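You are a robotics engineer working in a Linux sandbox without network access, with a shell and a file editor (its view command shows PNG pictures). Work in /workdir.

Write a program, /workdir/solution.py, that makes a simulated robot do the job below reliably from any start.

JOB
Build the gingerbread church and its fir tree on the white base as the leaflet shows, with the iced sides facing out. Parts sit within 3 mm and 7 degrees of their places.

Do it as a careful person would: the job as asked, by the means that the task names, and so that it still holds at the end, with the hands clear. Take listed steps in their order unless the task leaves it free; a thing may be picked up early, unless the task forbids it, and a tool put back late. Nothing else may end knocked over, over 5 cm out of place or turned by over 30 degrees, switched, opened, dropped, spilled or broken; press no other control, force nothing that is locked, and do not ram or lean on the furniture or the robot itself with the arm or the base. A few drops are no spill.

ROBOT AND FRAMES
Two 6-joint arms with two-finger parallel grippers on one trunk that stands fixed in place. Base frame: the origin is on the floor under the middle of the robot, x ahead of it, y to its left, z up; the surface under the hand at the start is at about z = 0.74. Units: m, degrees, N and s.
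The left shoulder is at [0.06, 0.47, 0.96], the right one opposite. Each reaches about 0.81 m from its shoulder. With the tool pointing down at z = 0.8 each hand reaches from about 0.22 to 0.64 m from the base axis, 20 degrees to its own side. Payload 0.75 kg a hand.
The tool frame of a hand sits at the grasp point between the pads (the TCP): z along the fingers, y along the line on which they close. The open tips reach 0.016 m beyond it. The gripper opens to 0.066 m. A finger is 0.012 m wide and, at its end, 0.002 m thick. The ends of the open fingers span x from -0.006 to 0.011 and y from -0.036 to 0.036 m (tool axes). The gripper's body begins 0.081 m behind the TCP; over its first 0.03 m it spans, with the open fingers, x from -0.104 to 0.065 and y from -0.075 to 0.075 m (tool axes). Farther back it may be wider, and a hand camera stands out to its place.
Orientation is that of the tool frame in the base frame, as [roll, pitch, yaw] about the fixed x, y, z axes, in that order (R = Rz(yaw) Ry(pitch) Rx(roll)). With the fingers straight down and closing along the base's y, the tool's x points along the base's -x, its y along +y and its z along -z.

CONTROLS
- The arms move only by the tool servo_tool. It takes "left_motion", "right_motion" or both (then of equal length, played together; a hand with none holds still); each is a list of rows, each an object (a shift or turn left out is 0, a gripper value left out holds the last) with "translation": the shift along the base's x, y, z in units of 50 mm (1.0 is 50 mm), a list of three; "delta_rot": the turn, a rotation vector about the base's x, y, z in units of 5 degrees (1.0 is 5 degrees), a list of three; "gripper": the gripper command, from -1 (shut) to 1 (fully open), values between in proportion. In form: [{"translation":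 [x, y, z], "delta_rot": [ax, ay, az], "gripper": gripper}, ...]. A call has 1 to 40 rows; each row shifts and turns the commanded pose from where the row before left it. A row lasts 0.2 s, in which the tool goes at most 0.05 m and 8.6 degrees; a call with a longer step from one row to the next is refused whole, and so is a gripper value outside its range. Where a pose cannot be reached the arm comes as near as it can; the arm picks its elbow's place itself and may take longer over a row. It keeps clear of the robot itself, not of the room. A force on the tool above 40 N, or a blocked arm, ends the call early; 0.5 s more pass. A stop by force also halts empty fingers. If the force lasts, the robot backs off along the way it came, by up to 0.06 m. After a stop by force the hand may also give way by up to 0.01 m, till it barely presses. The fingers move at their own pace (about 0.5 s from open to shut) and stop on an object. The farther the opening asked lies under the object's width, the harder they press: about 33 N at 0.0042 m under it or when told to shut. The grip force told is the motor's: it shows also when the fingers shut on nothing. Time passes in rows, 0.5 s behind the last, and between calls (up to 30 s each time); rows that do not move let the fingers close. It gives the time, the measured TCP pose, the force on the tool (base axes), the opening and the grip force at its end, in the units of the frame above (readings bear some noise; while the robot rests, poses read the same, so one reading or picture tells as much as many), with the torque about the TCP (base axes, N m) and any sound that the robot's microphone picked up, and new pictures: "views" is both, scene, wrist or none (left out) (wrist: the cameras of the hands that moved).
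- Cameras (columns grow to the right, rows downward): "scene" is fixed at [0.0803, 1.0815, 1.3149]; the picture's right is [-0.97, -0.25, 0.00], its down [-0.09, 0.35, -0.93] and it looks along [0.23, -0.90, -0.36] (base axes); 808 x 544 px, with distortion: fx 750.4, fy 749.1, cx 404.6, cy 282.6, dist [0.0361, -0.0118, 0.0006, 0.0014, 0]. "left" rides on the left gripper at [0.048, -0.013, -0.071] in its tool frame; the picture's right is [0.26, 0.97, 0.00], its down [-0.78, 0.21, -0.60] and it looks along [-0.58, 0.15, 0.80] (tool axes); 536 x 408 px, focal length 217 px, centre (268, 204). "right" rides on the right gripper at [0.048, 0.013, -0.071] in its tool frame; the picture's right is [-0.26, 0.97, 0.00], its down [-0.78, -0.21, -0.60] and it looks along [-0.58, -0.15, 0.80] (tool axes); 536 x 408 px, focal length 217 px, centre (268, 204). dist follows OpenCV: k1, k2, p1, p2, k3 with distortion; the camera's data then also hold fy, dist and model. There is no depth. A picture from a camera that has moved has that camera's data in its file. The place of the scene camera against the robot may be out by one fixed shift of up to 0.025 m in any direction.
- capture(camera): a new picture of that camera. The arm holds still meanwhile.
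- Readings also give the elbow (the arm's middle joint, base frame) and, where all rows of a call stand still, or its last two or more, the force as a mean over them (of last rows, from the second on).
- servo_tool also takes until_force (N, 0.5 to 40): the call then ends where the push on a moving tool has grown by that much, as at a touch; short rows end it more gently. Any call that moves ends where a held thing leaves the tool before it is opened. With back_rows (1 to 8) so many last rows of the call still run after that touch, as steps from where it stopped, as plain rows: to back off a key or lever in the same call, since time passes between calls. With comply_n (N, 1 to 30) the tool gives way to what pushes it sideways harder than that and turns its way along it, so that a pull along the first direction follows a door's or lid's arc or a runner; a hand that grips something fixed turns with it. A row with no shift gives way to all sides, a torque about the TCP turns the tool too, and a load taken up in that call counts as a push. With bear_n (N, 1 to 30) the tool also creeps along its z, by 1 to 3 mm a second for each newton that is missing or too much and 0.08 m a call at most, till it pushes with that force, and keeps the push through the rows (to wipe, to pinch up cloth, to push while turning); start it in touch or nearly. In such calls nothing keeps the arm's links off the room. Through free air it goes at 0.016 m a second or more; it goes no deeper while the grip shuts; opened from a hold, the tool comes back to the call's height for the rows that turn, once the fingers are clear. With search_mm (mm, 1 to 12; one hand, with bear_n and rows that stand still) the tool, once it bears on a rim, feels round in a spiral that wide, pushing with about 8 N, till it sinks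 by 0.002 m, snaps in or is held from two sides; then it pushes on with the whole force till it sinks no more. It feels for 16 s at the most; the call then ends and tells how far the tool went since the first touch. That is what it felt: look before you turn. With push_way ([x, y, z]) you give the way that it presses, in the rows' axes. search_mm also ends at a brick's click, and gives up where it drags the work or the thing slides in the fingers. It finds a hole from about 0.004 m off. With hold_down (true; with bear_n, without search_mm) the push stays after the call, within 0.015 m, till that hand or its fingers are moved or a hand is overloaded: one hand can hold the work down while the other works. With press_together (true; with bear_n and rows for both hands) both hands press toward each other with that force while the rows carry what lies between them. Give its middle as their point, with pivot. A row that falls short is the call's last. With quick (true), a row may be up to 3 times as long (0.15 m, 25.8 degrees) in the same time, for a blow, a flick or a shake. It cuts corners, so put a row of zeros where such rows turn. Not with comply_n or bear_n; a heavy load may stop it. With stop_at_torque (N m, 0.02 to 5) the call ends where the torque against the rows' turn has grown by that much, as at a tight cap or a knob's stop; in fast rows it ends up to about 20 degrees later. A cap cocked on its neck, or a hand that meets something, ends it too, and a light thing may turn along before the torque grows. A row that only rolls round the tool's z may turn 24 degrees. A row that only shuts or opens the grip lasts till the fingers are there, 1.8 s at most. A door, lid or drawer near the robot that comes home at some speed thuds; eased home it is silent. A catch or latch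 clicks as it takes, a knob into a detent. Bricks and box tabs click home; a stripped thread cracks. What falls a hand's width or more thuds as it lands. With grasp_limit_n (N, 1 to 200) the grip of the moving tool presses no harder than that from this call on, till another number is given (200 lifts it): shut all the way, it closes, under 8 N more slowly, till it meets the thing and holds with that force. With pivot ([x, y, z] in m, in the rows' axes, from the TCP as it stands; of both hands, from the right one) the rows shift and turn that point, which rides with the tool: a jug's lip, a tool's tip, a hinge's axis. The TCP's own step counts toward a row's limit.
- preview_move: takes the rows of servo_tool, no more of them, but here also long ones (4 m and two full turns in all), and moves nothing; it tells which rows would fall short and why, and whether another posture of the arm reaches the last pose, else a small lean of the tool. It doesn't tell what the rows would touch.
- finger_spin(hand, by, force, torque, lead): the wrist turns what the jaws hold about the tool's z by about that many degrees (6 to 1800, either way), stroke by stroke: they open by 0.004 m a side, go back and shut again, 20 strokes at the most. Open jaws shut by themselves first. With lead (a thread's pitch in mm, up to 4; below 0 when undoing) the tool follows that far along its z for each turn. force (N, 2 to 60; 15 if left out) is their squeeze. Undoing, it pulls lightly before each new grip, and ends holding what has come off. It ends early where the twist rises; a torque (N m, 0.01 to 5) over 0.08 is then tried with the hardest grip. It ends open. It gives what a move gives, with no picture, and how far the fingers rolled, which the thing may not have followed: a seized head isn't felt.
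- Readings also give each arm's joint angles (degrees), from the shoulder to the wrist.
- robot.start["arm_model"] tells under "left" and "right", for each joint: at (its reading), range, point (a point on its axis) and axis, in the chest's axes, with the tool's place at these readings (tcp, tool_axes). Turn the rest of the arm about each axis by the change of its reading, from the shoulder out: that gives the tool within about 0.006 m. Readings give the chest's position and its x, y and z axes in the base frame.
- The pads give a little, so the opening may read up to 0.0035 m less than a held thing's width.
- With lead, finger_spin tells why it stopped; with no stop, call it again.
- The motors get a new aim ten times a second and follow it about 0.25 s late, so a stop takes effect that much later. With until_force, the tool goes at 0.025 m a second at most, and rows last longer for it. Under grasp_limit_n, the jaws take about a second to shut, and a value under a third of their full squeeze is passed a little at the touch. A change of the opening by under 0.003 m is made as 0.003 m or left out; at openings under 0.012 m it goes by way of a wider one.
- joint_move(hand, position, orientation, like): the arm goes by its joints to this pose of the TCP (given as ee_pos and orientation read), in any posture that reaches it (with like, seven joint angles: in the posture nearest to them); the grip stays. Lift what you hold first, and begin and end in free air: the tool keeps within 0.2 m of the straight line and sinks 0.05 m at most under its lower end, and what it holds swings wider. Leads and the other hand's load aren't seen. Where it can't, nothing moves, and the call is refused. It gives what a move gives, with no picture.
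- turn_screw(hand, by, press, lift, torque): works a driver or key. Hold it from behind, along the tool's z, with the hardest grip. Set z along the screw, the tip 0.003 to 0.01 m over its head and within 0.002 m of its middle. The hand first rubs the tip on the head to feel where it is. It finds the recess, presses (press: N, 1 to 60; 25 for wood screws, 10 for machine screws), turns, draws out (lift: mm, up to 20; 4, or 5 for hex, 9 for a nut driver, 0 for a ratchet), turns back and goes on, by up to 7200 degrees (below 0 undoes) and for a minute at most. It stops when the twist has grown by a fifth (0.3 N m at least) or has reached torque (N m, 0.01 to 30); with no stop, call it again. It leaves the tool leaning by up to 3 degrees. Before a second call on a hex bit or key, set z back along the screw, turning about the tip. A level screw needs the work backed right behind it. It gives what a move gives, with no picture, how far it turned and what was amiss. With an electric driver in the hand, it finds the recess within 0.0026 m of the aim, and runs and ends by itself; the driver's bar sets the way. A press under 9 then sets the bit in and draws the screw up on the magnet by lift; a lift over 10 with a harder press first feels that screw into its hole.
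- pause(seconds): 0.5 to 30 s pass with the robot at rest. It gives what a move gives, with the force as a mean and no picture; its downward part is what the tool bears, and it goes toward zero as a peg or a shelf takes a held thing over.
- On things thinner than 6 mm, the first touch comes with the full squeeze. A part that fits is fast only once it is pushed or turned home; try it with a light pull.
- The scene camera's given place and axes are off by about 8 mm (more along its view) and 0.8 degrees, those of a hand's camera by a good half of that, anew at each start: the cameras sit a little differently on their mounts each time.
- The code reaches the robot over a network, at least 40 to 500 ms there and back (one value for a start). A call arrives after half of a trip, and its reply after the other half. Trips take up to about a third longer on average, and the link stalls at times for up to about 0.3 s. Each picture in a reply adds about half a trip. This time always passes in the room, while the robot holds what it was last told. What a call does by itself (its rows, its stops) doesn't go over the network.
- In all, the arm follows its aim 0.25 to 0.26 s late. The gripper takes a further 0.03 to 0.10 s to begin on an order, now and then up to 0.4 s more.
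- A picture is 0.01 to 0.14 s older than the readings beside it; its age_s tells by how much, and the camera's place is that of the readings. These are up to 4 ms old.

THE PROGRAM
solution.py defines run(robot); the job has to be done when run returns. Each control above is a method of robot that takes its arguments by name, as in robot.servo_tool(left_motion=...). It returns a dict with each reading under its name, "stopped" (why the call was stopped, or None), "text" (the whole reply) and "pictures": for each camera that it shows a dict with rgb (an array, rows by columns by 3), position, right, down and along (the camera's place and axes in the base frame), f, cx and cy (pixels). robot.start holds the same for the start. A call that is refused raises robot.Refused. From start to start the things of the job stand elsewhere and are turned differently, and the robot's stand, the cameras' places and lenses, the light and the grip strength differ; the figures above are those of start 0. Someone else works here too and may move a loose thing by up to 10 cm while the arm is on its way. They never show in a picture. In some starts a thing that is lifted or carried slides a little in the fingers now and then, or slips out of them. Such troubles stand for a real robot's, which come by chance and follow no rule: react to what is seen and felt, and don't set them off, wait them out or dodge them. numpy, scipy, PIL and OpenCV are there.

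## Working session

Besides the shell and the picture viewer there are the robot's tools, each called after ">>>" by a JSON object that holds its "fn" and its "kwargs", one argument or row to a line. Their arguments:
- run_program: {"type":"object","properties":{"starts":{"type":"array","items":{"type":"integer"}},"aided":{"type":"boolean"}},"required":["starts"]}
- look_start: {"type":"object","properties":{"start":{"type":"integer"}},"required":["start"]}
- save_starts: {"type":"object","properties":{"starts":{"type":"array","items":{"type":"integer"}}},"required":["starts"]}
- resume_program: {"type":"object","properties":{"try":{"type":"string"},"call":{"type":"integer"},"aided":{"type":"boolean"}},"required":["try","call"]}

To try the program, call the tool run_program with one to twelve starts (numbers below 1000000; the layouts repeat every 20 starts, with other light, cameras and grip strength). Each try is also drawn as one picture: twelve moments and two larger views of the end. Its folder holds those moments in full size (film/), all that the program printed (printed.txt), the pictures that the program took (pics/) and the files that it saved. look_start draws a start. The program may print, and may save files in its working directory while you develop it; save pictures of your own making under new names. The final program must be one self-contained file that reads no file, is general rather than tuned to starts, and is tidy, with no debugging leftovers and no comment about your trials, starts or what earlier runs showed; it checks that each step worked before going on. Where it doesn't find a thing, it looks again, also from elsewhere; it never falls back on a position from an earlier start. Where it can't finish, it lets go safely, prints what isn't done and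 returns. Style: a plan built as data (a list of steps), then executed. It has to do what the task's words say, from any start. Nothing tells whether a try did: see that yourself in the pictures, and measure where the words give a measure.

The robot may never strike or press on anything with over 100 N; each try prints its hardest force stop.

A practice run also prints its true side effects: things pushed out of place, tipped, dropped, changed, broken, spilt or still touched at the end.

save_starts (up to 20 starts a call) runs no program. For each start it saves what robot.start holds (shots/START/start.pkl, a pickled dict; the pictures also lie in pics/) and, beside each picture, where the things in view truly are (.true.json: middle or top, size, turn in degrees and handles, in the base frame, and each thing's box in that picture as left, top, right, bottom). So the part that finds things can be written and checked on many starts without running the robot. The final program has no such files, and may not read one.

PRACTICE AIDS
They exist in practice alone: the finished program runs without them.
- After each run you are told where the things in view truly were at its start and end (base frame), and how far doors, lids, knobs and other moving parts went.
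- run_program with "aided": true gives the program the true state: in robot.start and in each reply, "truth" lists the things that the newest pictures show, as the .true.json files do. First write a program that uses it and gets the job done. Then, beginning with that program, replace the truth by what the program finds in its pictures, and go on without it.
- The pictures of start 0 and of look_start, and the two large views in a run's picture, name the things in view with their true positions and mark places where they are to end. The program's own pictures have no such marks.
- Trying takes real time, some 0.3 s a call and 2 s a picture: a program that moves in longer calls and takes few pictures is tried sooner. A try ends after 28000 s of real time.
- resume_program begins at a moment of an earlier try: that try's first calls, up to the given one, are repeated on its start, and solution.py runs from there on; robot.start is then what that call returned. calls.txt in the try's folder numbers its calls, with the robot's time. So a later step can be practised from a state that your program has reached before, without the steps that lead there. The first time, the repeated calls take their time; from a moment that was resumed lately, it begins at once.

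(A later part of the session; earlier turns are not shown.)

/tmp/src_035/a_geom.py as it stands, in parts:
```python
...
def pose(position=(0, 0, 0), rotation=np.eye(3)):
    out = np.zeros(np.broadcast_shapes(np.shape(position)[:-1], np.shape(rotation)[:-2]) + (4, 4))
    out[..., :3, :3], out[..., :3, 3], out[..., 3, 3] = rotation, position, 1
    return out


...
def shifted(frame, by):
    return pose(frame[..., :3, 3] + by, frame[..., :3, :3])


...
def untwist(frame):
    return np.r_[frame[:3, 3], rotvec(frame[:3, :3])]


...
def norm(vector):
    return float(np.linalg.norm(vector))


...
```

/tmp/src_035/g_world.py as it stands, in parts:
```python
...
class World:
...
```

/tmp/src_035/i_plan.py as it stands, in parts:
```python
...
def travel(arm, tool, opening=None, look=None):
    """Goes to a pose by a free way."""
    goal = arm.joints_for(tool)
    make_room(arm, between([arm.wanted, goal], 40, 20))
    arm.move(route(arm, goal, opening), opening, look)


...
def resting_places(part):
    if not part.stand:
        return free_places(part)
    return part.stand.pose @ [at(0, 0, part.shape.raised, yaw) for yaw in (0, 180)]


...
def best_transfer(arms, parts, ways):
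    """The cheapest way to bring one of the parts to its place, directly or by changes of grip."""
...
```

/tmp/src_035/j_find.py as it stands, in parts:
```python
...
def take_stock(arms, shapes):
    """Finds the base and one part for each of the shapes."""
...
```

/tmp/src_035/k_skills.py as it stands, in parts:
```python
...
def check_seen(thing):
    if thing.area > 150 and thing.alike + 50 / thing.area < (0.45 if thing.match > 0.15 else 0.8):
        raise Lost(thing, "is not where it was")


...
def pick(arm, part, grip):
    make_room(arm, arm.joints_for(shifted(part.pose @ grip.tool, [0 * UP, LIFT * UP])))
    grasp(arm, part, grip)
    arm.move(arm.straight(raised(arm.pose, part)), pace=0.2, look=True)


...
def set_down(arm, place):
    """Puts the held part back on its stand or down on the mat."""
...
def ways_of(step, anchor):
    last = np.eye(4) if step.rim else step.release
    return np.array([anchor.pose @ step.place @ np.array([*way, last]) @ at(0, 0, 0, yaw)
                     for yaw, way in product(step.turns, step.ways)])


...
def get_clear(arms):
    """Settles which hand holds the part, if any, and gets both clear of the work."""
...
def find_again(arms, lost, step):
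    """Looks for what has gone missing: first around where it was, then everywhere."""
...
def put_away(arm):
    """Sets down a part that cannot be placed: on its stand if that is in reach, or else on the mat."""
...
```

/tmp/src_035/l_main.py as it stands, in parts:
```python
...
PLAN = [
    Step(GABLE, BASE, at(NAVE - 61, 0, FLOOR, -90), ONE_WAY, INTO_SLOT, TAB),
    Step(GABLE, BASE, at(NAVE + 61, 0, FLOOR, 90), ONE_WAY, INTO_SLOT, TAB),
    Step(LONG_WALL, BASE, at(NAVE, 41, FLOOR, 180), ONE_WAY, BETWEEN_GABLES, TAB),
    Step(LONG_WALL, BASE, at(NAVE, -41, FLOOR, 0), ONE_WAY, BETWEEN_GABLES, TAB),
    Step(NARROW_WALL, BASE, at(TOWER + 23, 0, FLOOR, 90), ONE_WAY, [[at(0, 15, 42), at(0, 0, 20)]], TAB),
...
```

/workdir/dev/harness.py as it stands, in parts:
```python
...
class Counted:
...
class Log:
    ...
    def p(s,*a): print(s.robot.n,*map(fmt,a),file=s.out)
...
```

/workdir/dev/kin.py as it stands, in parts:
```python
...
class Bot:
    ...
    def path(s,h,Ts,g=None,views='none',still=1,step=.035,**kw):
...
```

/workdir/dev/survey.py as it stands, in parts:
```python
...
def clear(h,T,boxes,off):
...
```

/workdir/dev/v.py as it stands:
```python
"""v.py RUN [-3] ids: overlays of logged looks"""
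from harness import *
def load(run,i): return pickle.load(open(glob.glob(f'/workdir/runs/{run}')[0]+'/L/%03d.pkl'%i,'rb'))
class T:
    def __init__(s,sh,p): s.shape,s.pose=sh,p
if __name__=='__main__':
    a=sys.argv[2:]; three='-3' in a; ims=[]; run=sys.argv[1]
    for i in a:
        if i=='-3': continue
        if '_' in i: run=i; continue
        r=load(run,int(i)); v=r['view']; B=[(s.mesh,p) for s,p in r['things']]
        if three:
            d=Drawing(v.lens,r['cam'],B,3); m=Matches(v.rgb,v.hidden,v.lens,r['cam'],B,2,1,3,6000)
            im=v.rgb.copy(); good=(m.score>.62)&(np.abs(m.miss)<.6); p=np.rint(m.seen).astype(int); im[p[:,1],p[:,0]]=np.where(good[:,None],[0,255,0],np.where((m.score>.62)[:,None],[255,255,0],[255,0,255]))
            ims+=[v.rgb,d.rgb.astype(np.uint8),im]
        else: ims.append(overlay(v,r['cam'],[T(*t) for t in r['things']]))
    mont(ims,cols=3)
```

```bash
cd /workdir && cat dev/lg.sh; for r in runs/036_*; do echo == $r; bash dev/lg.sh $(basename $r) 0 999 200 | awk '/STEP 14/{p=1} /STEP 15/{p=0} p' | grep -E "transfer|shut|STOP|TROUBLE|PLACED" | cut -c1-110; done
```

```text
awk -v a=$2 -v b=$3 '$1>=a && $1<=b' /workdir/runs/$1/out.txt | grep -E '^[0-9]' | cut -c1-${4:-170}
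== runs/036_start60
283 transfer 1.0 fir tree top left [ 0.  0. 55.] t10
286 STOP False stopped in row 3 (left hand): the held thing left the tool; the commanded pose is now the measu
286 shut 1.35 7.00 23.70
287 TROUBLE the fir tree top slipped out of the fingers
293 transfer 1.3 fir tree top left [ 0.  0. 55.] t20
297 shut 1.35 8.10 6.70
310 PLACED fir tree top [0.81 0.47 -0.74 | -0.21 -0.20 -0.45] [ 1.1 -1.1 -1.1]
== runs/036_start61
292 transfer 1.4 fir tree top left [ 0.  0. 55.] t10
295 shut 1.35 6.90 20.50
296 STOP True stopped in row 6 (left hand): the held thing left the tool; the commanded pose is now the measur
296 TROUBLE the fir tree top slipped out of the fingers
302 transfer 1.7 fir tree top left [ 0.  0. 55.] t20
305 STOP False stopped in row 3 (left hand): the held thing left the tool; the commanded pose is now the measu
305 shut 1.35 6.90 21.70
306 TROUBLE the fir tree top slipped out of the fingers
312 transfer 1.7 fir tree top left [ 0.  0. 55.] t20
316 STOP False stopped in row 3 (left hand): the held thing left the tool; the commanded pose is now the measu
316 shut 1.35 6.90 20.90
317 TROUBLE the fir tree top slipped out of the fingers
323 transfer 2.8 fir tree top left [ 0.  0. 55.] t30
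326 STOP False stopped in row 3 (left hand): the held thing left the tool; the commanded pose is now the measu
326 shut 1.35 6.70 21.30
327 TROUBLE the fir tree top slipped out of the fingers
333 transfer 3.3 fir tree top left [ 0.  0. 55.] t30
336 STOP False stopped in row 2 (left hand): the held thing left the tool; the commanded pose is now the measu
336 shut 1.35 6.70 21.00
337 TROUBLE the fir tree top slipped out of the fingers
343 transfer 4.2 fir tree top left [ 0.  0. 55.] t40
346 shut 1.35 7.40 3.70
362 PLACED fir tree top [0.82 0.94 0.34 | 0.95 -0.30 -0.29] [-0.6  0.9 -0.1]
== runs/036_start62
322 transfer 1.0 fir tree top left [ 0.  0. 55.] t10
327 shut 1.35 7.70 4.00
342 PLACED fir tree top [-0.09 0.24 0.42 | 0.34 0.98 0.69] [ 0.5 -0.6  0.3]
== runs/036_start63
320 transfer 1.2 fir tree top left [ 0.  0. 55.] t20
327 STOP False stopped in row 3 (left hand): the held thing left the tool; the commanded pose is now the measu
327 shut 1.35 7.90 0.00
329 shut 1.76 7.00 2.80
331 STOP False stopped in row 2 (left hand): the held thing left the tool; the commanded pose is now the measu
331 shut 1.92 5.70 25.10
345 PLACED fir tree top [-0.49 1.25 -1.21 | 2.44 1.55 3.91] [ 0.2  0.6 -1.9]
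== runs/036_start65
297 transfer 1.0 fir tree top left [ 0.  0. 55.] t10
300 STOP False stopped in row 3 (left hand): the held thing left the tool; the commanded pose is now the measu
300 shut 1.35 7.60 1.90
302 STOP False stopped in row 2 (left hand): the held thing left the tool; the commanded pose is now the measu
302 shut 1.62 11.60 0.10
304 shut 2.03 6.30 25.50
318 PLACED fir tree top [-0.12 -1.12 0.01 | -0.59 -0.43 -0.52] [ 0.3 -0.4 -0.3]
== runs/036_start67
313 transfer 1.1 fir tree top left [ 0.  0. 55.] t10
319 shut 1.35 7.60 5.50
333 PLACED fir tree top [-0.45 -0.56 0.28 | -0.31 0.85 0.11] [-0.4  0.   0. ]
== runs/036_start68
303 transfer 1.1 fir tree top left [ 0.  0. 55.] t10
308 shut 1.35 7.30 17.00
322 PLACED fir tree top [0.22 0.51 0.40 | 0.39 -0.74 1.03] [-0.  -0.2 -0.1]
== runs/036_start73
327 transfer 1.6 fir tree top left [ 0.  0. 55.] t20
332 shut 1.35 6.80 23.80
333 STOP True stopped in row 6 (left hand): the held thing left the tool; the commanded pose is now the measur
333 TROUBLE the fir tree top slipped out of the fingers
339 transfer 1.8 fir tree top left [ 0.  0. 55.] t20
343 STOP False stopped in row 3 (left hand): the held thing left the tool; the commanded pose is now the measu
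343 shut 1.35 7.80 1.00
345 shut 1.74 6.80 24.40
359 PLACED fir tree top [0.39 1.01 -0.28 | 1.10 0.14 0.28] [ 0.9 -0.5 -0.7]
== runs/036_start74
287 transfer 1.0 fir tree top left [ 0.  0. 55.] t10
292 shut 1.35 7.60 5.00
305 PLACED fir tree top [0.05 0.00 0.01 | 0.47 0.53 -0.63] [ 0.3 -0.4 -0.5]
== runs/036_start76
276 transfer 1.1 fir tree top left [ 0.  0. 55.] t10
282 shut 1.35 7.70 3.80
296 PLACED fir tree top [-0.52 0.56 0.41 | 0.62 1.04 -0.10] [ 0.7 -0.1 -0. ]
== runs/036_start79
350 transfer 1.1 fir tree top left [ 0.  0. 55.] t10
353 shut 1.35 6.90 17.50
368 PLACED fir tree top [0.15 0.03 0.42 | -0.15 -0.93 -0.29] [-0.3 -0.4  0.1]
== runs/036_start92
339 transfer 1.2 fir tree top left [ 0.  0. 55.] t10
343 shut 1.35 7.60 4.70
357 PLACED fir tree top [0.27 -0.23 0.26 | -0.17 -1.01 -0.49] [ 0.5 -0.3  0.1]
```

```bash
cd /workdir && cat dev/harness.py | head -120; sed -n 290,300p runs/036_start61/calls.txt | cut -c1-300
```

```text
from common import *
from l_main import *
import l_main,a_geom,e_shapes,h_arm,traceback,copyreg,glob
SHAPES=[s for s in vars(e_shapes).values() if isinstance(s,Shape)]; SHAPES+=[s.stand for s in SHAPES if s.stand]
def shape_no(k): return SHAPES[k]
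copyreg.pickle(Shape,lambda s:(shape_no,(SHAPES.index(s),)))
def fmt(x):
    if isinstance(x,Transfer):
        g=lambda g:g and '%s t%.0f'%(np.round(apply(g.tool,PAD)),np.arccos(np.clip(-g.tool[2,2],-1,1))/DEG)
        return '%.1f %s %s %s'%(x.cost,x.part.name,x.arm.hand,g(x.grip))+('' if x.meeting is None else ' -> %s %s at %s'%(x.taker.hand,g(x.second),np.round(x.meeting[:3,3])))
    if isinstance(x,np.ndarray): return e6(x) if x.shape==(6,) else str(np.round(x,1))
    if isinstance(x,tuple): return ' '.join(map(fmt,x))
    return '%.2f'%x if isinstance(x,float) else str(x)
class Counted:
    def __init__(s,robot): s.r,s.n,s.start,s.last,s.Refused=robot,0,robot.start,robot.start,getattr(robot,'Refused',KeyError)
    def __getattr__(s,k):
        f=getattr(s.r,k)
        def g(**kw): s.n+=1; s.last=f(**kw); return s.last
        return g
class Log:
    def __init__(s,robot):
        s.robot,s.k,s.out,s.t0=robot,0,open('out.txt','w',buffering=1),time.time(); HOOK[0]=s.p; HOOK[1]=s.m; s.mv=open('moves.pkl','wb',buffering=0); os.makedirs('L',exist_ok=True)
        study=Arm.study
        def logged(a,*x): study(a,*x); s.shot(a,*x)
        Arm.study=logged
    def p(s,*a): print(s.robot.n,*map(fmt,a),file=s.out)
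    def m(s,a,n,pace,touching): pickle.dump((s.robot.n,a.hand,n,pace,touching,a.wanted,a.q,a.aim,a.lead,0,a.force,a.reply['time']),s.mv)
    def shot(s,a,near=None):
        w=a.world; near=near or a.held or min([t for t in w.things if t.shape in GRIPS] or w.things,key=lambda t:norm(apply(t.pose,t.shape.boxes[-1,0])-apply(a.pose,(0,0,30))))
        pickle.dump(dict(hand=a.hand,view=a.view,cam=a.camera.pose,things=[(t.shape,t.pose) for t in w.things],q=a.q,opening=a.opening,truth=a.reply.get('truth'),focus=w.things.index(near) if near in w.things else 0,n=s.robot.n),open('L/%03d.pkl'%s.k,'wb'))
        s.p('#%d'%s.k,a.hand[0],'t%.0f/%.0f'%(a.reply['time'],time.time()-s.t0),near.name,near.edges,near.match,int(near.area),float(near.alike),'|',*w.said); s.k+=1
    def save(s,arms,i):
        for a in arms: a.robot=None
        pickle.dump((arms,i,s.robot.n),open('state%02d.pkl'%i,'wb'))
        for a in arms: a.robot=s.robot
def dropper(log,R):
    move=Arm.move; S=dict(armed=False)
    def patched(a,path=(),opening=None,look=None,pace=1.0,**k):
        if S['armed'] and a.held and len(path) and pace==1.0:
            S['armed']=False; stops=between([a.wanted,*path],20); n=int(R.uniform(.1,.65)*len(stops))+1
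            rows=a.rows(stops[:n],1.0)[:38]; g=2*(a.grip.width-a.grip.bite)/WIDEST-1; rows[max(0,len(rows)-4)]['gripper']=min(1,g+.3)
            a.read(a.robot.servo_tool(**{a.hand+'_motion':rows+[{},{'gripper':g}]})); a.wanted=a.q; part,a.held=a.held,None
            log.p('EVENT drop',part.name,part.pose[:3,3]); raise Lost(part,'was dropped')
        return move(a,path,opening,look,pace,**k)
    Arm.move=patched
    return S
def skewer(log,R):
    import k_skills
    line=k_skills.line_up; done=[]
    def patched(arm,target):
        p=arm.held
        if p.shape in done: return line(arm,target)
        done.append(p.shape); a=R.uniform(0,6.28) if p.shape not in (ROOF,STICK) else R.choice([1,-1])*np.pi/2
        d=np.array([np.cos(a),np.sin(a),0])*(3.5 if p.shape in (ROOF,STICK) else 2.8); log.p('EVENT skew',p.name,d)
        return line(arm,lambda:shifted(target(),d))
    k_skills.line_up=patched
def load_state(path,robot):
    arms,first,robot.n=pickle.load(open(path,'rb'))
    for a in arms: a.robot=robot
    for t in arms[0].world.things:
        if isinstance(t.placed,Step): t.placed=next(s for s in PLAN if s.shape is t.shape and np.allclose(s.place,t.placed.place,atol=1))
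    return arms
def go(robot,resume=None,last=16,drops=(),skip=(),skew=False):
    robot=Counted(robot); log=Log(robot)
    if skew: skewer(log,np.random.default_rng(int(robot.start['left_ee_pos'][0]*1e4)))
    D=dropper(log,np.random.default_rng(int(robot.start['left_ee_pos'][0]*1e4))); gone=[]
    l_main.unfinished=lambda w:[s for s in unfinished(w) if not any(s is g for g in gone)]
    def step(arms,mishaps):
        w=arms[0].world; i=[s is (l_main.unfinished(w) or PLAN[-1:])[0] for s in PLAN].index(True)
        if not mishaps: log.save(arms,i); log.p('STEP',i,PLAN[i].shape.name)
        if drops:
            w.spots=[]
            if not mishaps: D['armed']=i in drops
            if len(mishaps)>=4 or i in skip or sum('nowhere' in str(m) for m in mishaps):
                log.p('EVENT skip',i); get_clear(arms)
                for a in arms:
                    if a.held:
                        with suppress(Trouble): put_away(a)
                    if a.held: p=a.held; a.held=None; a.move(opening=60,rest=2); w.things.remove(p)
                w.missing.clear(); mishaps.clear(); gone.append(PLAN[i])
                if not l_main.unfinished(w): raise SystemExit
                return step(arms,mishaps)
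        if i>=last or (last==0 and w.missing): raise SystemExit
    HOOK[2]=step
    try:
        if resume:
            arms=load_state(resume,robot); it=iter(arms)
            l_main.World=lambda:arms[0].world; l_main.Arm=lambda *a:next(it); l_main.take_stock=lambda *a:0
        l_main.run(robot)
    except SystemExit: pass
    except Exception: traceback.print_exc(file=log.out)
290 852.5 s servo_tool
291 854.5 s servo_tool
292 857.5 s servo_tool
293 864.3 s servo_tool
294 866.5 s servo_tool
295 869.2 s servo_tool
296 871.5 s servo_tool
297 872.5 s servo_tool
298 874.5 s servo_tool
299 876.8 s servo_tool
300 879.0 s servo_tool
```

```bash
cd /workdir && ls runs/036_start61 | head -30; for r in runs/036_start6[0-3]; do echo == $r; bash dev/lg.sh $(basename $r) 0 999 200 | grep -E "STEP|shut|STOP" | cut -c1-60 | paste -sd' ' | sed 's/[0-9]* STEP/\nSTEP/g'; done; grep -n "TREE_TOP\|TREE_FOOT" src/e_shapes.py; ls dev
```

```text
L
calls.txt
film
film.png
moves.pkl
out.txt
pics
printed.txt
solution.py
state00.pkl
state01.pkl
state02.pkl
state03.pkl
state04.pkl
state05.pkl
state06.pkl
state07.pkl
state08.pkl
state09.pkl
state10.pkl
state11.pkl
state12.pkl
state13.pkl
state14.pkl
state15.pkl
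== runs/036_start60

STEP 0 gable wall 16 shut 3.10 7.30 10.70 18 shut 4.03 6.70 25.50 
STEP 1 gable wall 35 shut 3.10 6.70 24.90 
STEP 2 long wall 53 shut 3.10 6.70 24.20 
STEP 3 long wall 73 shut 3.10 6.70 25.80 
STEP 4 narrow tower wall 95 shut 3.10 7.10 10.00 97 shut 4.03 6.60 27.50 
STEP 5 narrow tower wall 119 shut 3.10 6.60 25.30 
STEP 6 wide tower wall 134 shut 3.10 6.60 24.90 
STEP 7 wide tower wall 152 shut 3.10 6.60 24.20 
STEP 8 roof 168 shut 4.30 18.80 15.90 170 shut 4.75 18.80 17.90 
STEP 9 roof 184 shut 4.30 18.80 14.60 186 shut 4.91 18.60 17.80 
STEP 10 peppermint stick 200 STOP False stopped in row 3 (right hand): the held thing 200 shut 1.75 8.50 17.20 207 STOP False stopped in row 3 (right hand): the held thing 207 shut 1.75 12.60 0.00 209 shut 2.27 9.20 7.10 
STEP 11 tower lid 224 shut 5.50 55.40 15.00 226 shut 5.92 55.20 17.50 
STEP 12 fir tree foot 245 shut 3.10 6.90 24.90 
STEP 13 spire foot 262 shut 3.10 6.70 24.40 
STEP 14 fir tree top 286 STOP False stopped in row 3 (left hand): the held thing  286 shut 1.35 7.00 23.70 297 shut 1.35 8.10 6.70 
STEP 15 spire top 314 shut 3.10 7.60 15.40 316 shut 4.03 7.40 18.70
== runs/036_start61

STEP 0 gable wall 16 shut 3.10 6.90 21.20 
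STEP 1 gable wall 33 shut 3.10 6.90 21.20 
STEP 2 long wall 51 shut 3.10 6.90 21.60 
STEP 3 long wall 69 shut 3.10 6.90 20.40 
STEP 4 narrow tower wall 89 shut 3.10 6.70 22.50 
STEP 5 narrow tower wall 108 shut 3.10 6.70 21.50 
STEP 6 wide tower wall 125 shut 3.10 6.70 21.40 
STEP 7 wide tower wall 142 shut 3.10 6.90 20.40 
STEP 8 roof 161 shut 4.30 18.30 16.70 163 shut 4.65 18.30 17.20 176 shut 4.30 18.60 17.30 
STEP 9 roof 194 shut 4.30 18.50 16.80 196 shut 4.64 18.30 16.50 
STEP 10 peppermint stick 210 shut 1.75 8.50 13.90 
STEP 11 tower lid 224 shut 5.50 55.20 17.10 238 shut 5.50 55.30 17.30 
STEP 12 fir tree foot 255 shut 3.10 7.00 22.10 
STEP 13 spire foot 272 shut 3.10 7.10 21.60 
STEP 14 fir tree top 295 shut 1.35 6.90 20.50 296 STOP True stopped in row 6 (left hand): the held thing l 305 STOP False stopped in row 3 (left hand): the held thing  305 shut 1.35 6.90 21.70 316 STOP False stopped in row 3 (left hand): the held thing  316 shut 1.35 6.90 20.90 326 STOP False stopped in row 3 (left hand): the held thing  326 shut 1.35 6.70 21.30 336 STOP False stopped in row 2 (left hand): the held thing  336 shut 1.35 6.70 21.00 346 shut 1.35 7.40 3.70 
STEP 15 spire top 367 shut 3.10 7.40 22.70
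== runs/036_start62

STEP 0 gable wall 18 shut 3.10 7.30 11.00 20 shut 4.03 6.60 26.00 
STEP 1 gable wall 40 shut 3.10 6.60 27.00 
STEP 2 long wall 56 shut 3.10 6.60 26.80 
STEP 3 long wall 75 shut 3.10 6.60 25.30 
STEP 4 narrow tower wall 95 shut 3.10 7.30 10.40 97 shut 4.03 6.60 27.10 
STEP 5 narrow tower wall 115 shut 3.10 6.60 27.40 
STEP 6 wide tower wall 131 shut 3.10 6.60 25.70 
STEP 7 wide tower wall 164 shut 3.10 6.60 27.20 
STEP 8 roof 182 shut 4.30 18.50 15.20 184 shut 4.84 18.50 17.40 198 shut 4.30 19.20 15.40 200 shut 4.81 18.90 18.50 
STEP 9 roof 215 shut 4.30 18.90 15.30 217 shut 4.83 18.50 18.20 
STEP 10 peppermint stick 232 shut 1.75 9.10 5.60 
STEP 11 tower lid 245 shut 5.50 55.30 15.60 247 shut 5.85 55.30 15.20 261 shut 5.50 55.60 14.80 263 shut 5.95 55.30 16.30 
STEP 12 fir tree foot 284 shut 3.10 7.30 11.40 286 shut 4.03 7.00 26.80 
STEP 13 spire foot 302 shut 3.10 7.00 26.70 
STEP 14 fir tree top 327 shut 1.35 7.70 4.00 
STEP 15 spire top 346 shut 3.10 7.30 26.80
== runs/036_start63

STEP 0 gable wall 16 shut 3.10 7.00 13.90 18 shut 4.03 6.60 26.70 
STEP 1 gable wall 48 shut 3.10 6.60 25.90 
STEP 2 long wall 65 shut 3.10 6.60 25.80 
STEP 3 long wall 84 shut 3.10 6.60 24.20 
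STEP 4 narrow tower wall 103 shut 3.10 6.60 27.00 
STEP 5 narrow tower wall 125 shut 3.10 6.60 25.20 130 shut 3.10 6.60 26.70 
STEP 6 wide tower wall 150 shut 3.10 6.60 25.30 156 shut 3.10 6.60 26.10 
STEP 7 wide tower wall 177 shut 3.10 6.60 25.70 
STEP 8 roof 196 shut 4.30 18.50 16.90 198 shut 4.62 18.50 19.40 
STEP 9 roof 216 shut 4.30 18.50 17.10 
STEP 10 peppermint stick 232 STOP False stopped in row 3 (right hand): the held thing 232 shut 1.75 9.50 2.90 234 STOP False stopped in row 2 (right hand): the held thing 234 shut 1.97 12.10 0.30 236 shut 2.49 8.10 17.60 
STEP 11 tower lid 254 shut 5.50 55.20 17.10 
STEP 12 fir tree foot 273 shut 3.10 6.80 26.40 
STEP 13 spire foot 292 shut 3.10 6.60 24.60 298 shut 3.10 7.30 16.20 300 shut 3.93 6.80 28.10 
STEP 14 fir tree top 327 STOP False stopped in row 3 (left hand): the held thing  327 shut 1.35 7.90 0.00 329 shut 1.76 7.00 2.80 331 STOP False stopped in row 2 (left hand): the held thing  331 shut 1.92 5.70 25.10 
STEP 15 spire top 348 shut 3.10 7.30 25.50
173:TREE_FOOT = Shape(
178:TREE_TOP = Shape(
P.json
V.pkl
W.pkl
__pycache__
armfit.py
ba.py
boot.py
build.py
cmp44.py
common.py
ed.py
ev.py
ev2.py
fake.py
fin.py
fing.pkl
fing.py
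fing2.py
fing3.pkl
fing3.py
harness.py
kin.py
lg.sh
mont.py
plot.py
pmodel.py
r1.py
r2.py
ramp11.pkl
ramp4.pkl
rect.py
s.sh
show.py
slides.py
slides2.py
slides3.py
stub.py
survey.py
t1.py
t10.py
t11.py
t12.py
t13.py
t14.py
t15.py
t16.py
t17.py
t18.py
t19.py
t2.py
t20.py
t21.py
t22.py
t23.py
t24.py
t25.py
t26.py
t27.py
t28.py
t29.py
t3.py
t30.py
t31.py
t32.py
t33.py
t34.py
t35.py
t36.py
t37.py
t38.py
t39.py
t4.py
t40.py
t41.py
t42.py
t43.py
t44.py
t45.py
t46.py
t47.py
t5.py
t50.py
t51.py
t52.py
t53.py
t54.py
t55.py
t56.py
t57.py
t58.py
t59.py
t6.py
t60.py
t61.py
t62.py
t63.py
t64.py
t65.py
t66.py
t7.py
t8.py
t9.py
v.py
z.py
```

```bash
cd /workdir && for r in runs/0[0-2]*; do if [ -f $r/out.txt ]; then x=$(grep -E '^[0-9]' $r/out.txt | awk '/STEP 14/{p=1} /STEP 15/{p=0} p' | grep -E "shut|STOP|TROUBLE|PLACED" | cut -c1-48 | paste -sd'|'); [ -n "$x" ] && echo "$(basename $r): $x" | cut -c1-330; fi; done | head -50
```

```text
018_start1: 317 shut 1.20 7.70 4.30|333 PLACED fir tree top [-0.70 0.42 -0.23 | 0.45
019_start22: 315 shut 1.20 7.50 5.20|330 PLACED fir tree top [0.02 0.93 0.25 | 0.53 0
019_start32: 351 STOP False stopped in row 2 (left hand): the|351 TROUBLE the left arm was stopped|353 TROUBLE the fir tree top is not where it was|359 shut 2.50 45.70 6.10|367 shut 1.20 7.60 2.90|376 shut 1.20 7.20 1.60|378 shut 1.38 7.00 2.50|387 shut 1.20 7.00 2.90|396 shut 1.20 7.00 2.60|400 TROUBLE no grip suits the fir tre
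020_start25: 506 shut 1.35 7.60 5.40|508 TROUBLE the fir tree top was dropped|516 shut 1.35 7.60 5.40|530 PLACED fir tree top [0.64 0.50 -0.23 | -0.06
020_start40: 655 TROUBLE the fir tree top is not where it was|661 TROUBLE the fir tree top is nowhere to be se
021_start23: 346 shut 1.35 7.40 5.60|362 PLACED fir tree top [-0.12 0.27 0.14 | 0.25 
023_start33: 441 shut 1.35 7.10 16.70|456 PLACED fir tree top [0.35 0.06 -0.52 | 0.28 
023_start45: 367 shut 1.35 7.00 19.40|381 PLACED fir tree top [-0.25 -0.32 -0.22 | -0.
024_start46: 386 shut 1.35 7.70 3.10|400 PLACED fir tree top [0.11 -0.02 0.28 | 0.03 
024_start52: 473 STOP True None time: 1236.1|473 TROUBLE the left arm was stopped|476 shut 1.35 7.70 4.30|492 PLACED fir tree top [0.06 -0.48 0.38 | -0.14
026_start7: 308 shut 1.35 7.70 4.10|322 PLACED fir tree top [-0.04 0.11 0.04 | -0.03
027_start10: 319 shut 1.35 7.00 16.30|332 PLACED fir tree top [0.06 -0.32 0.43 | -0.18
027_start14: 295 shut 1.35 7.60 4.40|313 PLACED fir tree top [-0.09 0.69 0.56 | 1.01 
027_start15: 310 shut 1.35 6.90 23.10|311 STOP True stopped in row 6 (left hand): the |311 TROUBLE the fir tree top slipped out of the |322 STOP False stopped in row 3 (left hand): the|322 shut 2.50 42.10 24.40|330 STOP False stopped in row 1 (left hand): the|330 shut 1.35 8.00 3.30|331 STOP False stopped in row 1 (right hand): 
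029_start43: 296 STOP False stopped in row 3 (left hand): the|296 shut 1.35 7.20 0.50|298 shut 1.76 6.70 2.90|300 shut 1.91 6.70 3.80|316 PLACED fir tree top [-0.45 -0.05 -0.94 | -0.
029_start49: 298 STOP False stopped in row 3 (left hand): the|298 shut 1.35 7.70 0.50|300 shut 1.76 7.50 5.10|316 PLACED fir tree top [-0.22 -0.54 0.15 | -0.2
029_start53: 349 shut 1.35 6.80 22.90|363 PLACED fir tree top [-0.51 -0.46 -0.07 | -0.
029_start72: 309 shut 1.35 7.60 4.80|323 PLACED fir tree top [0.05 -0.24 0.16 | 0.28 
```

```bash
cd /workdir; sed -n 165,194p src/e_shapes.py; for r in runs/00* runs/01[0-7]*; do if [ -f $r/out.txt ]; then x=$(grep -n "fir tree top" $r/out.txt | grep -E "STEP|TROUBLE|PLACED|transfer" | cut -c1-70 | paste -sd'|'); [ -n "$x" ] && echo "$(basename $r): $x" | cut -c1-400; fi; done | head -20
```

```text
    [((0, 0, 0), (65, 4.5, 4.5))],
    Shape("cradle", [face for x in (-45, 45) for face in slab(rectangle(10, 30, x), 0, 12.7, WOOD, (125, 115, 80))],
          [((x, 0, 6.5), (5, 15, 6.5)) for x in (-45, 45)]), raised=13.0)
LID = Shape(
    "tower lid",
    slab(rectangle(57.5, 63.5), 7, 15, BROWN, None, [rectangle(SLOT, 21.1)], 7, (105, 60, 38))
    + piping(rectangle(55.4, 61.4), 15, 0.5) + slab(rectangle(36, 42), 0, 7, BROWN),
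    [((0, 0, 11), (29, 32, 4)), ((0, 0, 3.5), (18, 21, 3.5))])
TREE_FOOT = Shape(
    "fir tree foot",
    plate(mirrored((15, 0), (15, 12), (29, 12), (15.5, 33.5), (23.6, 33.5), (12.4, 55), (4.7, 55), (4.7, 34.5)),
          green_above=TAB, both_sides=True),
    upright((15, 0, 12), (29, 12, 22), (23, 22, 42), (17, 42, 55)), holder(30))
TREE_TOP = Shape(
    "fir tree top",
    plate(mirrored((4.7, 23.5), (4.7, 0), (29, 0), (15.5, 21.5), (23.6, 21.5), (12.2, 43.5), (17.6, 43.5), (0, 74)),
          green_above=0, both_sides=True),
    upright((29, 0, 10), (23, 10, 30), (17, 30, 54), (9, 54, 74)), holder(58))
SPIRE_FOOT = Shape(
    "spire foot",
    plate(mirrored((10, 0), (10, 7.5), (25, 7.5), (12.3, 57.5), (4.6, 57.5), (4.6, 32.6)),
          mirrored((22.4, 10), (10.9, 56), (6.3, 56), (6.3, 31.2)), both_sides=True),
    upright((10, 0, 7.5), (25, 7.5, 30), (19, 30, 57.5)), holder(20, 7.5))
SPIRE_TOP = Shape(
    "spire top",
    plate(mirrored((4.5, 26.6), (4.5, 0), (25, 0), (3.9, 81.2), (3.9, 92.3), (11.8, 92.3), (11.8, 100),
                   (3.9, 100), (3.9, 109)),
          mirrored((6.4, 27.6), (6.4, 2), (22.5, 2), (2, 82), (2, 94.3), (9.9, 94.3), (9.9, 98.4),
                   (2, 98.4), (2, 107.1)), both_sides=True),
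    upright((25, 0, 25), (19, 25, 55), (12, 55, 109)), holder(50))
```

```bash
cd /workdir && python dev/v.py 036_start61 -3 143 144 150 151 157 158 >/dev/null 2>&1; python - <<'E'
import sys; sys.path[:0]=['dev','src']
from harness import *
for k in (142,143,144,149,150,151,157,158,164,165,171,172,178,179):
    d=pickle.load(open('runs/036_start61/L/%03d.pkl'%k,'rb'))
    t=d['truth']
    items=t if isinstance(t,list) else sum([v for v in t.values() if isinstance(v,list)],[]) if t else []
    for it in items:
        if 'fir tree top' in str(it.get('name')): print(k,d['n'],{a:b for a,b in it.items() if a not in('box','size','boxes')})
E
```

```text
142 293 {'name': 'gingerbread fir tree top', 'centre': [0.265, 0.41, 0.787], 'yaw': -90.0, 'tilt': 0, 'foot_top_z': [0.75, 0.824]}
143 294 {'name': 'gingerbread fir tree top', 'centre': [0.265, 0.41, 0.787], 'yaw': -90.0, 'tilt': 0, 'foot_top_z': [0.75, 0.824]}
144 298 {'name': 'gingerbread fir tree top', 'centre': [0.265, 0.411, 0.787], 'yaw': -90.0, 'tilt': 0, 'foot_top_z': [0.75, 0.824]}
149 303 {'name': 'gingerbread fir tree top', 'centre': [0.265, 0.411, 0.787], 'yaw': -90.0, 'tilt': 0, 'foot_top_z': [0.75, 0.824]}
150 304 {'name': 'gingerbread fir tree top', 'centre': [0.265, 0.411, 0.787], 'yaw': -90.0, 'tilt': 0, 'foot_top_z': [0.75, 0.824]}
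151 308 {'name': 'gingerbread fir tree top', 'centre': [0.265, 0.406, 0.792], 'yaw': -91.0, 'tilt': 12, 'foot_top_z': [0.75, 0.834]}
157 314 {'name': 'gingerbread fir tree top', 'centre': [0.265, 0.406, 0.792], 'yaw': -91.0, 'tilt': 12, 'foot_top_z': [0.75, 0.834]}
158 319 {'name': 'gingerbread fir tree top', 'centre': [0.265, 0.409, 0.787], 'yaw': -90.0, 'tilt': 0, 'foot_top_z': [0.75, 0.824]}
164 325 {'name': 'gingerbread fir tree top', 'centre': [0.265, 0.409, 0.787], 'yaw': -90.0, 'tilt': 0, 'foot_top_z': [0.75, 0.824]}
165 329 {'name': 'gingerbread fir tree top', 'centre': [0.265, 0.41, 0.787], 'yaw': -90.0, 'tilt': 0, 'foot_top_z': [0.75, 0.824]}
171 335 {'name': 'gingerbread fir tree top', 'centre': [0.265, 0.41, 0.787], 'yaw': -90.0, 'tilt': 0, 'foot_top_z': [0.75, 0.824]}
172 339 {'name': 'gingerbread fir tree top', 'centre': [0.265, 0.41, 0.787], 'yaw': -90.0, 'tilt': 0, 'foot_top_z': [0.75, 0.824]}
178 345 {'name': 'gingerbread fir tree top', 'centre': [0.265, 0.41, 0.787], 'yaw': -90.0, 'tilt': 0, 'foot_top_z': [0.75, 0.824]}
179 347 {'name': 'gingerbread fir tree top', 'centre': [0.269, 0.411, 0.845], 'yaw': -91.0, 'tilt': 2, 'foot_top_z': [0.807, 0.882]}
```

```bash
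cd /workdir && grep -l grasp_limit_n dev/*.py runs/*/solution.py /tmp/src_*/*.py 2>/dev/null | head -20; ls runs | head -60 | paste -sd' '; ls /tmp/*.py /tmp/src_* -d | paste -sd' '; cat dev/stub.py
```

```text
runs/008_start0/solution.py
runs/008_start16/solution.py
002_start3 003_start0 004_start4 005_start1 005_start4 006_start11 006_start4 007_start0 007_start16 008_start0 008_start16 009_start16 009_start8 010_start16 010_start8 011_start16 011_start8 012_start0 012_start13 013_start13 013_start20 014_start13 014_start20 015_start13 015_start20 016_start20 017_start1 017_start12 017_start19 017_start3 018_start1 018_start12 019_start22 019_start32 020_start25 020_start40 021_start23 021_start33 023_start33 023_start45 024_start46 024_start52 026_start7 026_start9 027_start10 027_start14 027_start15 027_start29 028_start17 028_start18 029_start43 029_start49 029_start53 029_start72 030_start53 031_start53 032_start53 033_start53 034_start21 034_start24
/tmp/e.py /tmp/e1.py /tmp/e2.py /tmp/e3.py /tmp/e4.py /tmp/e5.py /tmp/e_old.py /tmp/g_region.py /tmp/sol.py /tmp/solution_028.py /tmp/solution_033.py /tmp/solution_035.py /tmp/src_018 /tmp/src_019 /tmp/src_020 /tmp/src_021 /tmp/src_023 /tmp/src_024 /tmp/src_027 /tmp/src_033 /tmp/src_035 /tmp/src_old
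import sys; sys.path.insert(0,'/workdir/dev')
from harness import go
def run(robot): go(robot)
```

```bash
cd /workdir && grep -n -B6 -A14 grasp_limit_n runs/008_start0/solution.py | cut -c1-220 | head -70; head -c 3000 runs/008_start0/printed.txt; ls runs/008_start0; grep -n -i "shut\|limit" runs/008_start0/out.txt | head -40
```

```text
15-    try:
16-        for d in ((-.5,SIDE[hand]*.3,1),(-.2,SIDE[hand],.8)):
17-            travel(a,viewpoint(a,w.base.pose[:3,3],np.array(d),200),66,True); log(a,'survey',w.base)
18-        sh,slot=(WIDE_WALL,at(-50,-26,18)) if hand=='left' else (LONG_WALL,at(58,-41,18))
19-        p=find(sh); S=lambda:w.base.pose@slot
20-        g=choose(p,[S()@x for x in (pose((0,0,25),rx(10*DEG)),np.eye(4),at(0,0,-12))]); reach(p,g); pad=pose(PAD)
21:        a.move(opening=0,rest=6,grasp_limit_n=5.5); p.unsettle(spread(.3,(1.5,.3,.5)))
22-        w.pin(p,a,pad,inv(g.tool),spread((50,.3,50),(1,50,1))); a.move(look=True); log(a,'shut',p)
23-        p.attach(a,spread(.2,.2)); a.held=p; first=p.local
24-        a.move(a.straight(shifted(a.pose,UP*30)),pace=.2); p.unsettle(spread((.3,.1,.3),1),inv(p.local)@pad); a.move(look=True); log(a,'lift',p)
25-        go=lambda poses,**k:a.move(a.straight(*[S()@x@inv(p.local) for x in poses]),**k)
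26-        now=lambda:untwist(inv(S())@p.pose)
27-        inhand=lambda:e6(untwist(inv(pad)@p.local@inv(first)@pad))
28-        travel(a,S()@at(0,0,15)@inv(p.local),look=True); log(a,'over '+inhand(),p)
29-        for k in range(30):
30-            v=k%5; ex,ey=R.normal(0,.5),[-1,1,0,-1.8,1.8,0][k//5]; th=[0,0,5,10,0][v]*DEG
31-            P=lambda y,z,t=th:pose((ex,ey+y,z+4*np.sin(t)),rx(t))   # top leans to -y, the -y edge is lowest
32-            go([P(0,12)],pace=.4); mid=1.0*(th>0)
33-            go([P(mid,5)],pace=.2); p.unsettle(spread((.5,.1,.5),(.5,1,.5)),inv(p.local)@pad); a.move(look=True); log(a,'pre '+inhand(),p)
34-            go([P(mid,2.5)],pace=.1); b=now()
35-            if v==0: go([P(0,-4)],pace=.03,touching=True)
--
43-            log.p('TRY',k,'v',v,'err %.1f %.1f'%(ex,ey),'before',e6(b),'after',e6(c),f,d)
44-            a.wanted=a.q if v==4 else a.wanted
45-            a.move(a.straight(shifted(a.pose,UP*(14-now()[2]))),pace=.15)
46-            if a.opening<4: break
47-        a.move(opening=0,rest=2); log.p('width',a.opening)
48-        for n in (3,5,6,7,8,10,12,15,20,5.5,3):
49:            a.move(opening=0,rest=4,grasp_limit_n=n); log.p('N',n,a.opening,a.reply[hand+'_grip_force'])
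50-        a.move(opening=30); a.held=None; p.attach(w.base,spread(1,1)); w.things.remove(p); a.move(a.straight(backed(a.pose)))
51-        for sh in ([TREE_TOP,SPIRE_TOP] if hand=='left' else [LID,STICK,ROOF]):
52-            p=find(sh); g=choose(p); reach(p,g)
53-            for n in (3,5,6,7,8,3,10,3,12,3,15,3,20,3):
54:                a.move(opening=0,rest=4,grasp_limit_n=n); log.p(sh.name,'N',n,'%.1f'%a.opening,a.reply[hand+'_grip_force'],a.reply['time'])
55-            a.move(opening=g.opening); a.move(a.straight(backed(a.pose)))
56-    except Exception: traceback.print_exc(file=log.out)
57-    log.save()
calls.txt
film
film.png
log.pkl
o000.png
o001.png
o002.png
o003.png
o004.png
o005.png
o006.png
o007.png
o008.png
o009.png
o010.png
o011.png
o012.png
o013.png
o014.png
o015.png
o016.png
o017.png
o018.png
o019.png
o020.png
o021.png
o022.png
o023.png
o024.png
o025.png
o026.png
o027.png
o028.png
o029.png
o030.png
o031.png
o032.png
o033.png
o034.png
o035.png
o036.png
o037.png
o038.png
o039.png
o040.png
o041.png
o042.png
o043.png
o044.png
out.txt
pics
printed.txt
solution.py
8:#6 r shut 22.6 w7.4 7.2 [3.32 1.94 0.14] ('long wall', 993, 0.39)
```

```bash
cd /workdir && grep -E "^N |N [0-9]+ " runs/008_start0/out.txt | cut -c1-60 | paste -sd'|' | cut -c1-3500; echo; grep -E "^N |N [0-9]+ " runs/008_start16/out.txt | cut -c1-60 | paste -sd'|' | cut -c1-3500
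```

```text
N 3 7.7 4.9|N 5 7.7 4.2|N 6 7.7 4.9|N 7 7.7 5.0|N 8 7.4 6.2|N 10 7.2 9.1|N 12 7.2 12.6|N 15 7.2 12.8|N 20 6.7 19.3|N 5.5 7.4 6.7|N 3 7.7 3.8|tower lid N 3 57.1 4.1 507.0|tower lid N 5 57.1 4.8 508.5|tower lid N 6 57.1 4.1 509.9|tower lid N 7 57.1 4.2 511.3|tower lid N 8 56.4 7.8 512.8|tower lid N 3 56.9 4.9 514.2|tower lid N 10 56.4 7.9 515.6|tower lid N 3 56.9 5.1 517.0|tower lid N 12 55.9 9.9 518.5|tower lid N 3 57.1 4.4 519.9|tower lid N 15 55.4 16.0 521.3|tower lid N 3 56.9 5.6 522.8|tower lid N 20 55.2 17.8 524.2|tower lid N 3 57.1 3.9 525.6|peppermint stick N 3 7.4 25.0 535.5|peppermint stick N 5 7.4 25.1 536.9|peppermint stick N 6 7.4 25.0 538.4|peppermint stick N 7 7.4 24.7 539.8|peppermint stick N 8 7.4 24.7 541.2|peppermint stick N 3 7.4 24.5 542.6|peppermint stick N 10 7.4 24.5 544.1|peppermint stick N 3 7.4 24.9 545.5|peppermint stick N 12 7.4 24.6 546.9|peppermint stick N 3 7.4 23.8 548.4|peppermint stick N 15 7.4 24.9 549.8|peppermint stick N 3 7.4 24.4 551.2|peppermint stick N 20 7.4 24.6 552.7|peppermint stick N 3 7.4 25.3 554.1|roof N 3 20.2 2.2 565.4|roof N 5 19.7 5.6 566.8|roof N 6 19.7 5.6 568.2|roof N 7 19.7 5.2 569.7|roof N 8 19.7 6.6 571.1|roof N 3 19.9 4.2 572.5|roof N 10 19.4 8.6 574.0|roof N 3 19.7 4.7 575.4|roof N 12 19.2 11.1 576.8|roof N 3 19.7 5.5 578.3|roof N 15 19.2 14.1 579.7|roof N 3 19.7 5.8 581.1|roof N 20 18.7 19.8 582.5|roof N 3 19.9 4.2 584.0

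N 3 7.7 4.6|N 5 7.7 5.3|N 6 7.7 5.2|N 7 7.7 4.4|N 8 7.4 6.6|N 10 7.1000000000000005 9.5|N 12 7.1000000000000005 12.4|N 15 7.1000000000000005 13.3|N 20 6.8 19.3|N 5.5 7.4 6.8|N 3 7.7 3.8|fir tree top N 3 6.2 5.4 556.4|fir tree top N 5 6.2 5.2 557.9|fir tree top N 6 6.2 4.5 559.4|fir tree top N 7 6.2 5.0 561.0|fir tree top N 8 6.2 6.8 562.5|fir tree top N 3 6.2 4.7 564.0|fir tree top N 10 5.9 8.8 565.5|fir tree top N 3 6.2 4.8 567.0|fir tree top N 12 5.9 11.3 568.6|fir tree top N 3 6.2 5.0 570.1|fir tree top N 15 5.6 14.7 571.6|fir tree top N 3 6.2 4.7 573.1|fir tree top N 20 5.6 17.5 574.6|fir tree top N 3 6.2 5.0 576.1|spire top N 3 7.7 4.6 591.9|spire top N 5 7.7 4.7 593.5|spire top N 6 7.7 4.8 595.0|spire top N 7 7.7 4.9 596.5|spire top N 8 7.1 25.4 598.0|spire top N 3 7.1 25.1 599.5|spire top N 10 7.1 24.9 601.0|spire top N 3 7.1 25.0 602.5|spire top N 12 7.1 24.8 604.0|spire top N 3 7.1 24.8 605.8|spire top N 15 7.1 24.7 607.2|spire top N 3 7.1 25.1 608.8|spire top N 20 7.1 25.6 610.3|spire top N 3 7.1 24.9 611.8
```

```bash
cd /workdir && cat > dev/t67.py <<'E'
"""Pick-and-put-back cycles with several bites on the two light parts."""
from harness import *
import k_skills
def go67(robot):
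    robot=Counted(robot); log=Log(robot)
    try:
        world=World(); arms=[Arm(robot,world,h) for h in SIDE]; arms[1].other,arms[0].other=arms
        take_stock(arms,[s.shape for s in PLAN])
        k0=int(robot.start['left_ee_pos'][0]*1e4)
        for shape,variants in ((TREE_TOP,[(1.35,3),(2.2,3),(3.1,3)]),(STICK,[(1.75,3.5),(2.5,3.5),(3.3,3.5)])):
            step=next(s for s in PLAN if s.shape is shape)
            for k in range(6):
                bite,force=variants[(k+k0)%3]
                parts=[t for t in world.things if t.shape is shape]
                if not parts or not parts[0].stand: break
                part=parts[0]
                try:
                    mv=best_transfer(arms,parts,ways_of(step,world.the(BASE)) if shape is STICK else ways_of(PLAN[12],world.the(BASE))@at(0,0,12,90))
                    arm,grip=mv.arm,mv.grip._replace(bite=bite,force=force); rest=min(resting_places(part),key=lambda p:norm(gap(p,part.pose)[3:]))
                    log.p('CYCLE',shape.name,float(bite))
                    pick(arm,part,grip)
                    a=untwist(inv(pose(PAD))@part.local@grip.tool@pose(PAD)); s1=(arm.opening,arm.squeeze)
                    travel(arm,shifted(arm.pose,(20,-SIDE[arm.hand]*90,70)),look=part)
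                    b=untwist(inv(pose(PAD))@part.local@grip.tool@pose(PAD))
                    log.p('HELD',shape.name,float(bite),s1,(arm.opening,arm.squeeze),a,b)
                    set_down(arm,rest)
                    log.p('DONE',shape.name,float(bite),untwist(inv(rest)@part.pose)); check_seen(part)
                except Trouble as t:
                    log.p('FAIL',shape.name,float(bite),t)
                    with suppress(Trouble):
                        get_clear(arms); world.spots=[]; find_again(arms,getattr(t,'thing',None),step)
                        for a in arms:
                            if a.held: put_away(a)
                    arms[0].failed,arms[1].failed=[],[]
                    if world.missing or any(a.held for a in arms): world.missing.clear(); break
    except Exception: traceback.print_exc(file=log.out)
E
cat > solution.py <<'E'
import sys; sys.path.insert(0,'/workdir/dev')
from t67 import go67
def run(robot): go67(robot)
E
python -c "
import sys; sys.path.insert(0,'dev')
import t67"
```

```text
(no output)
```

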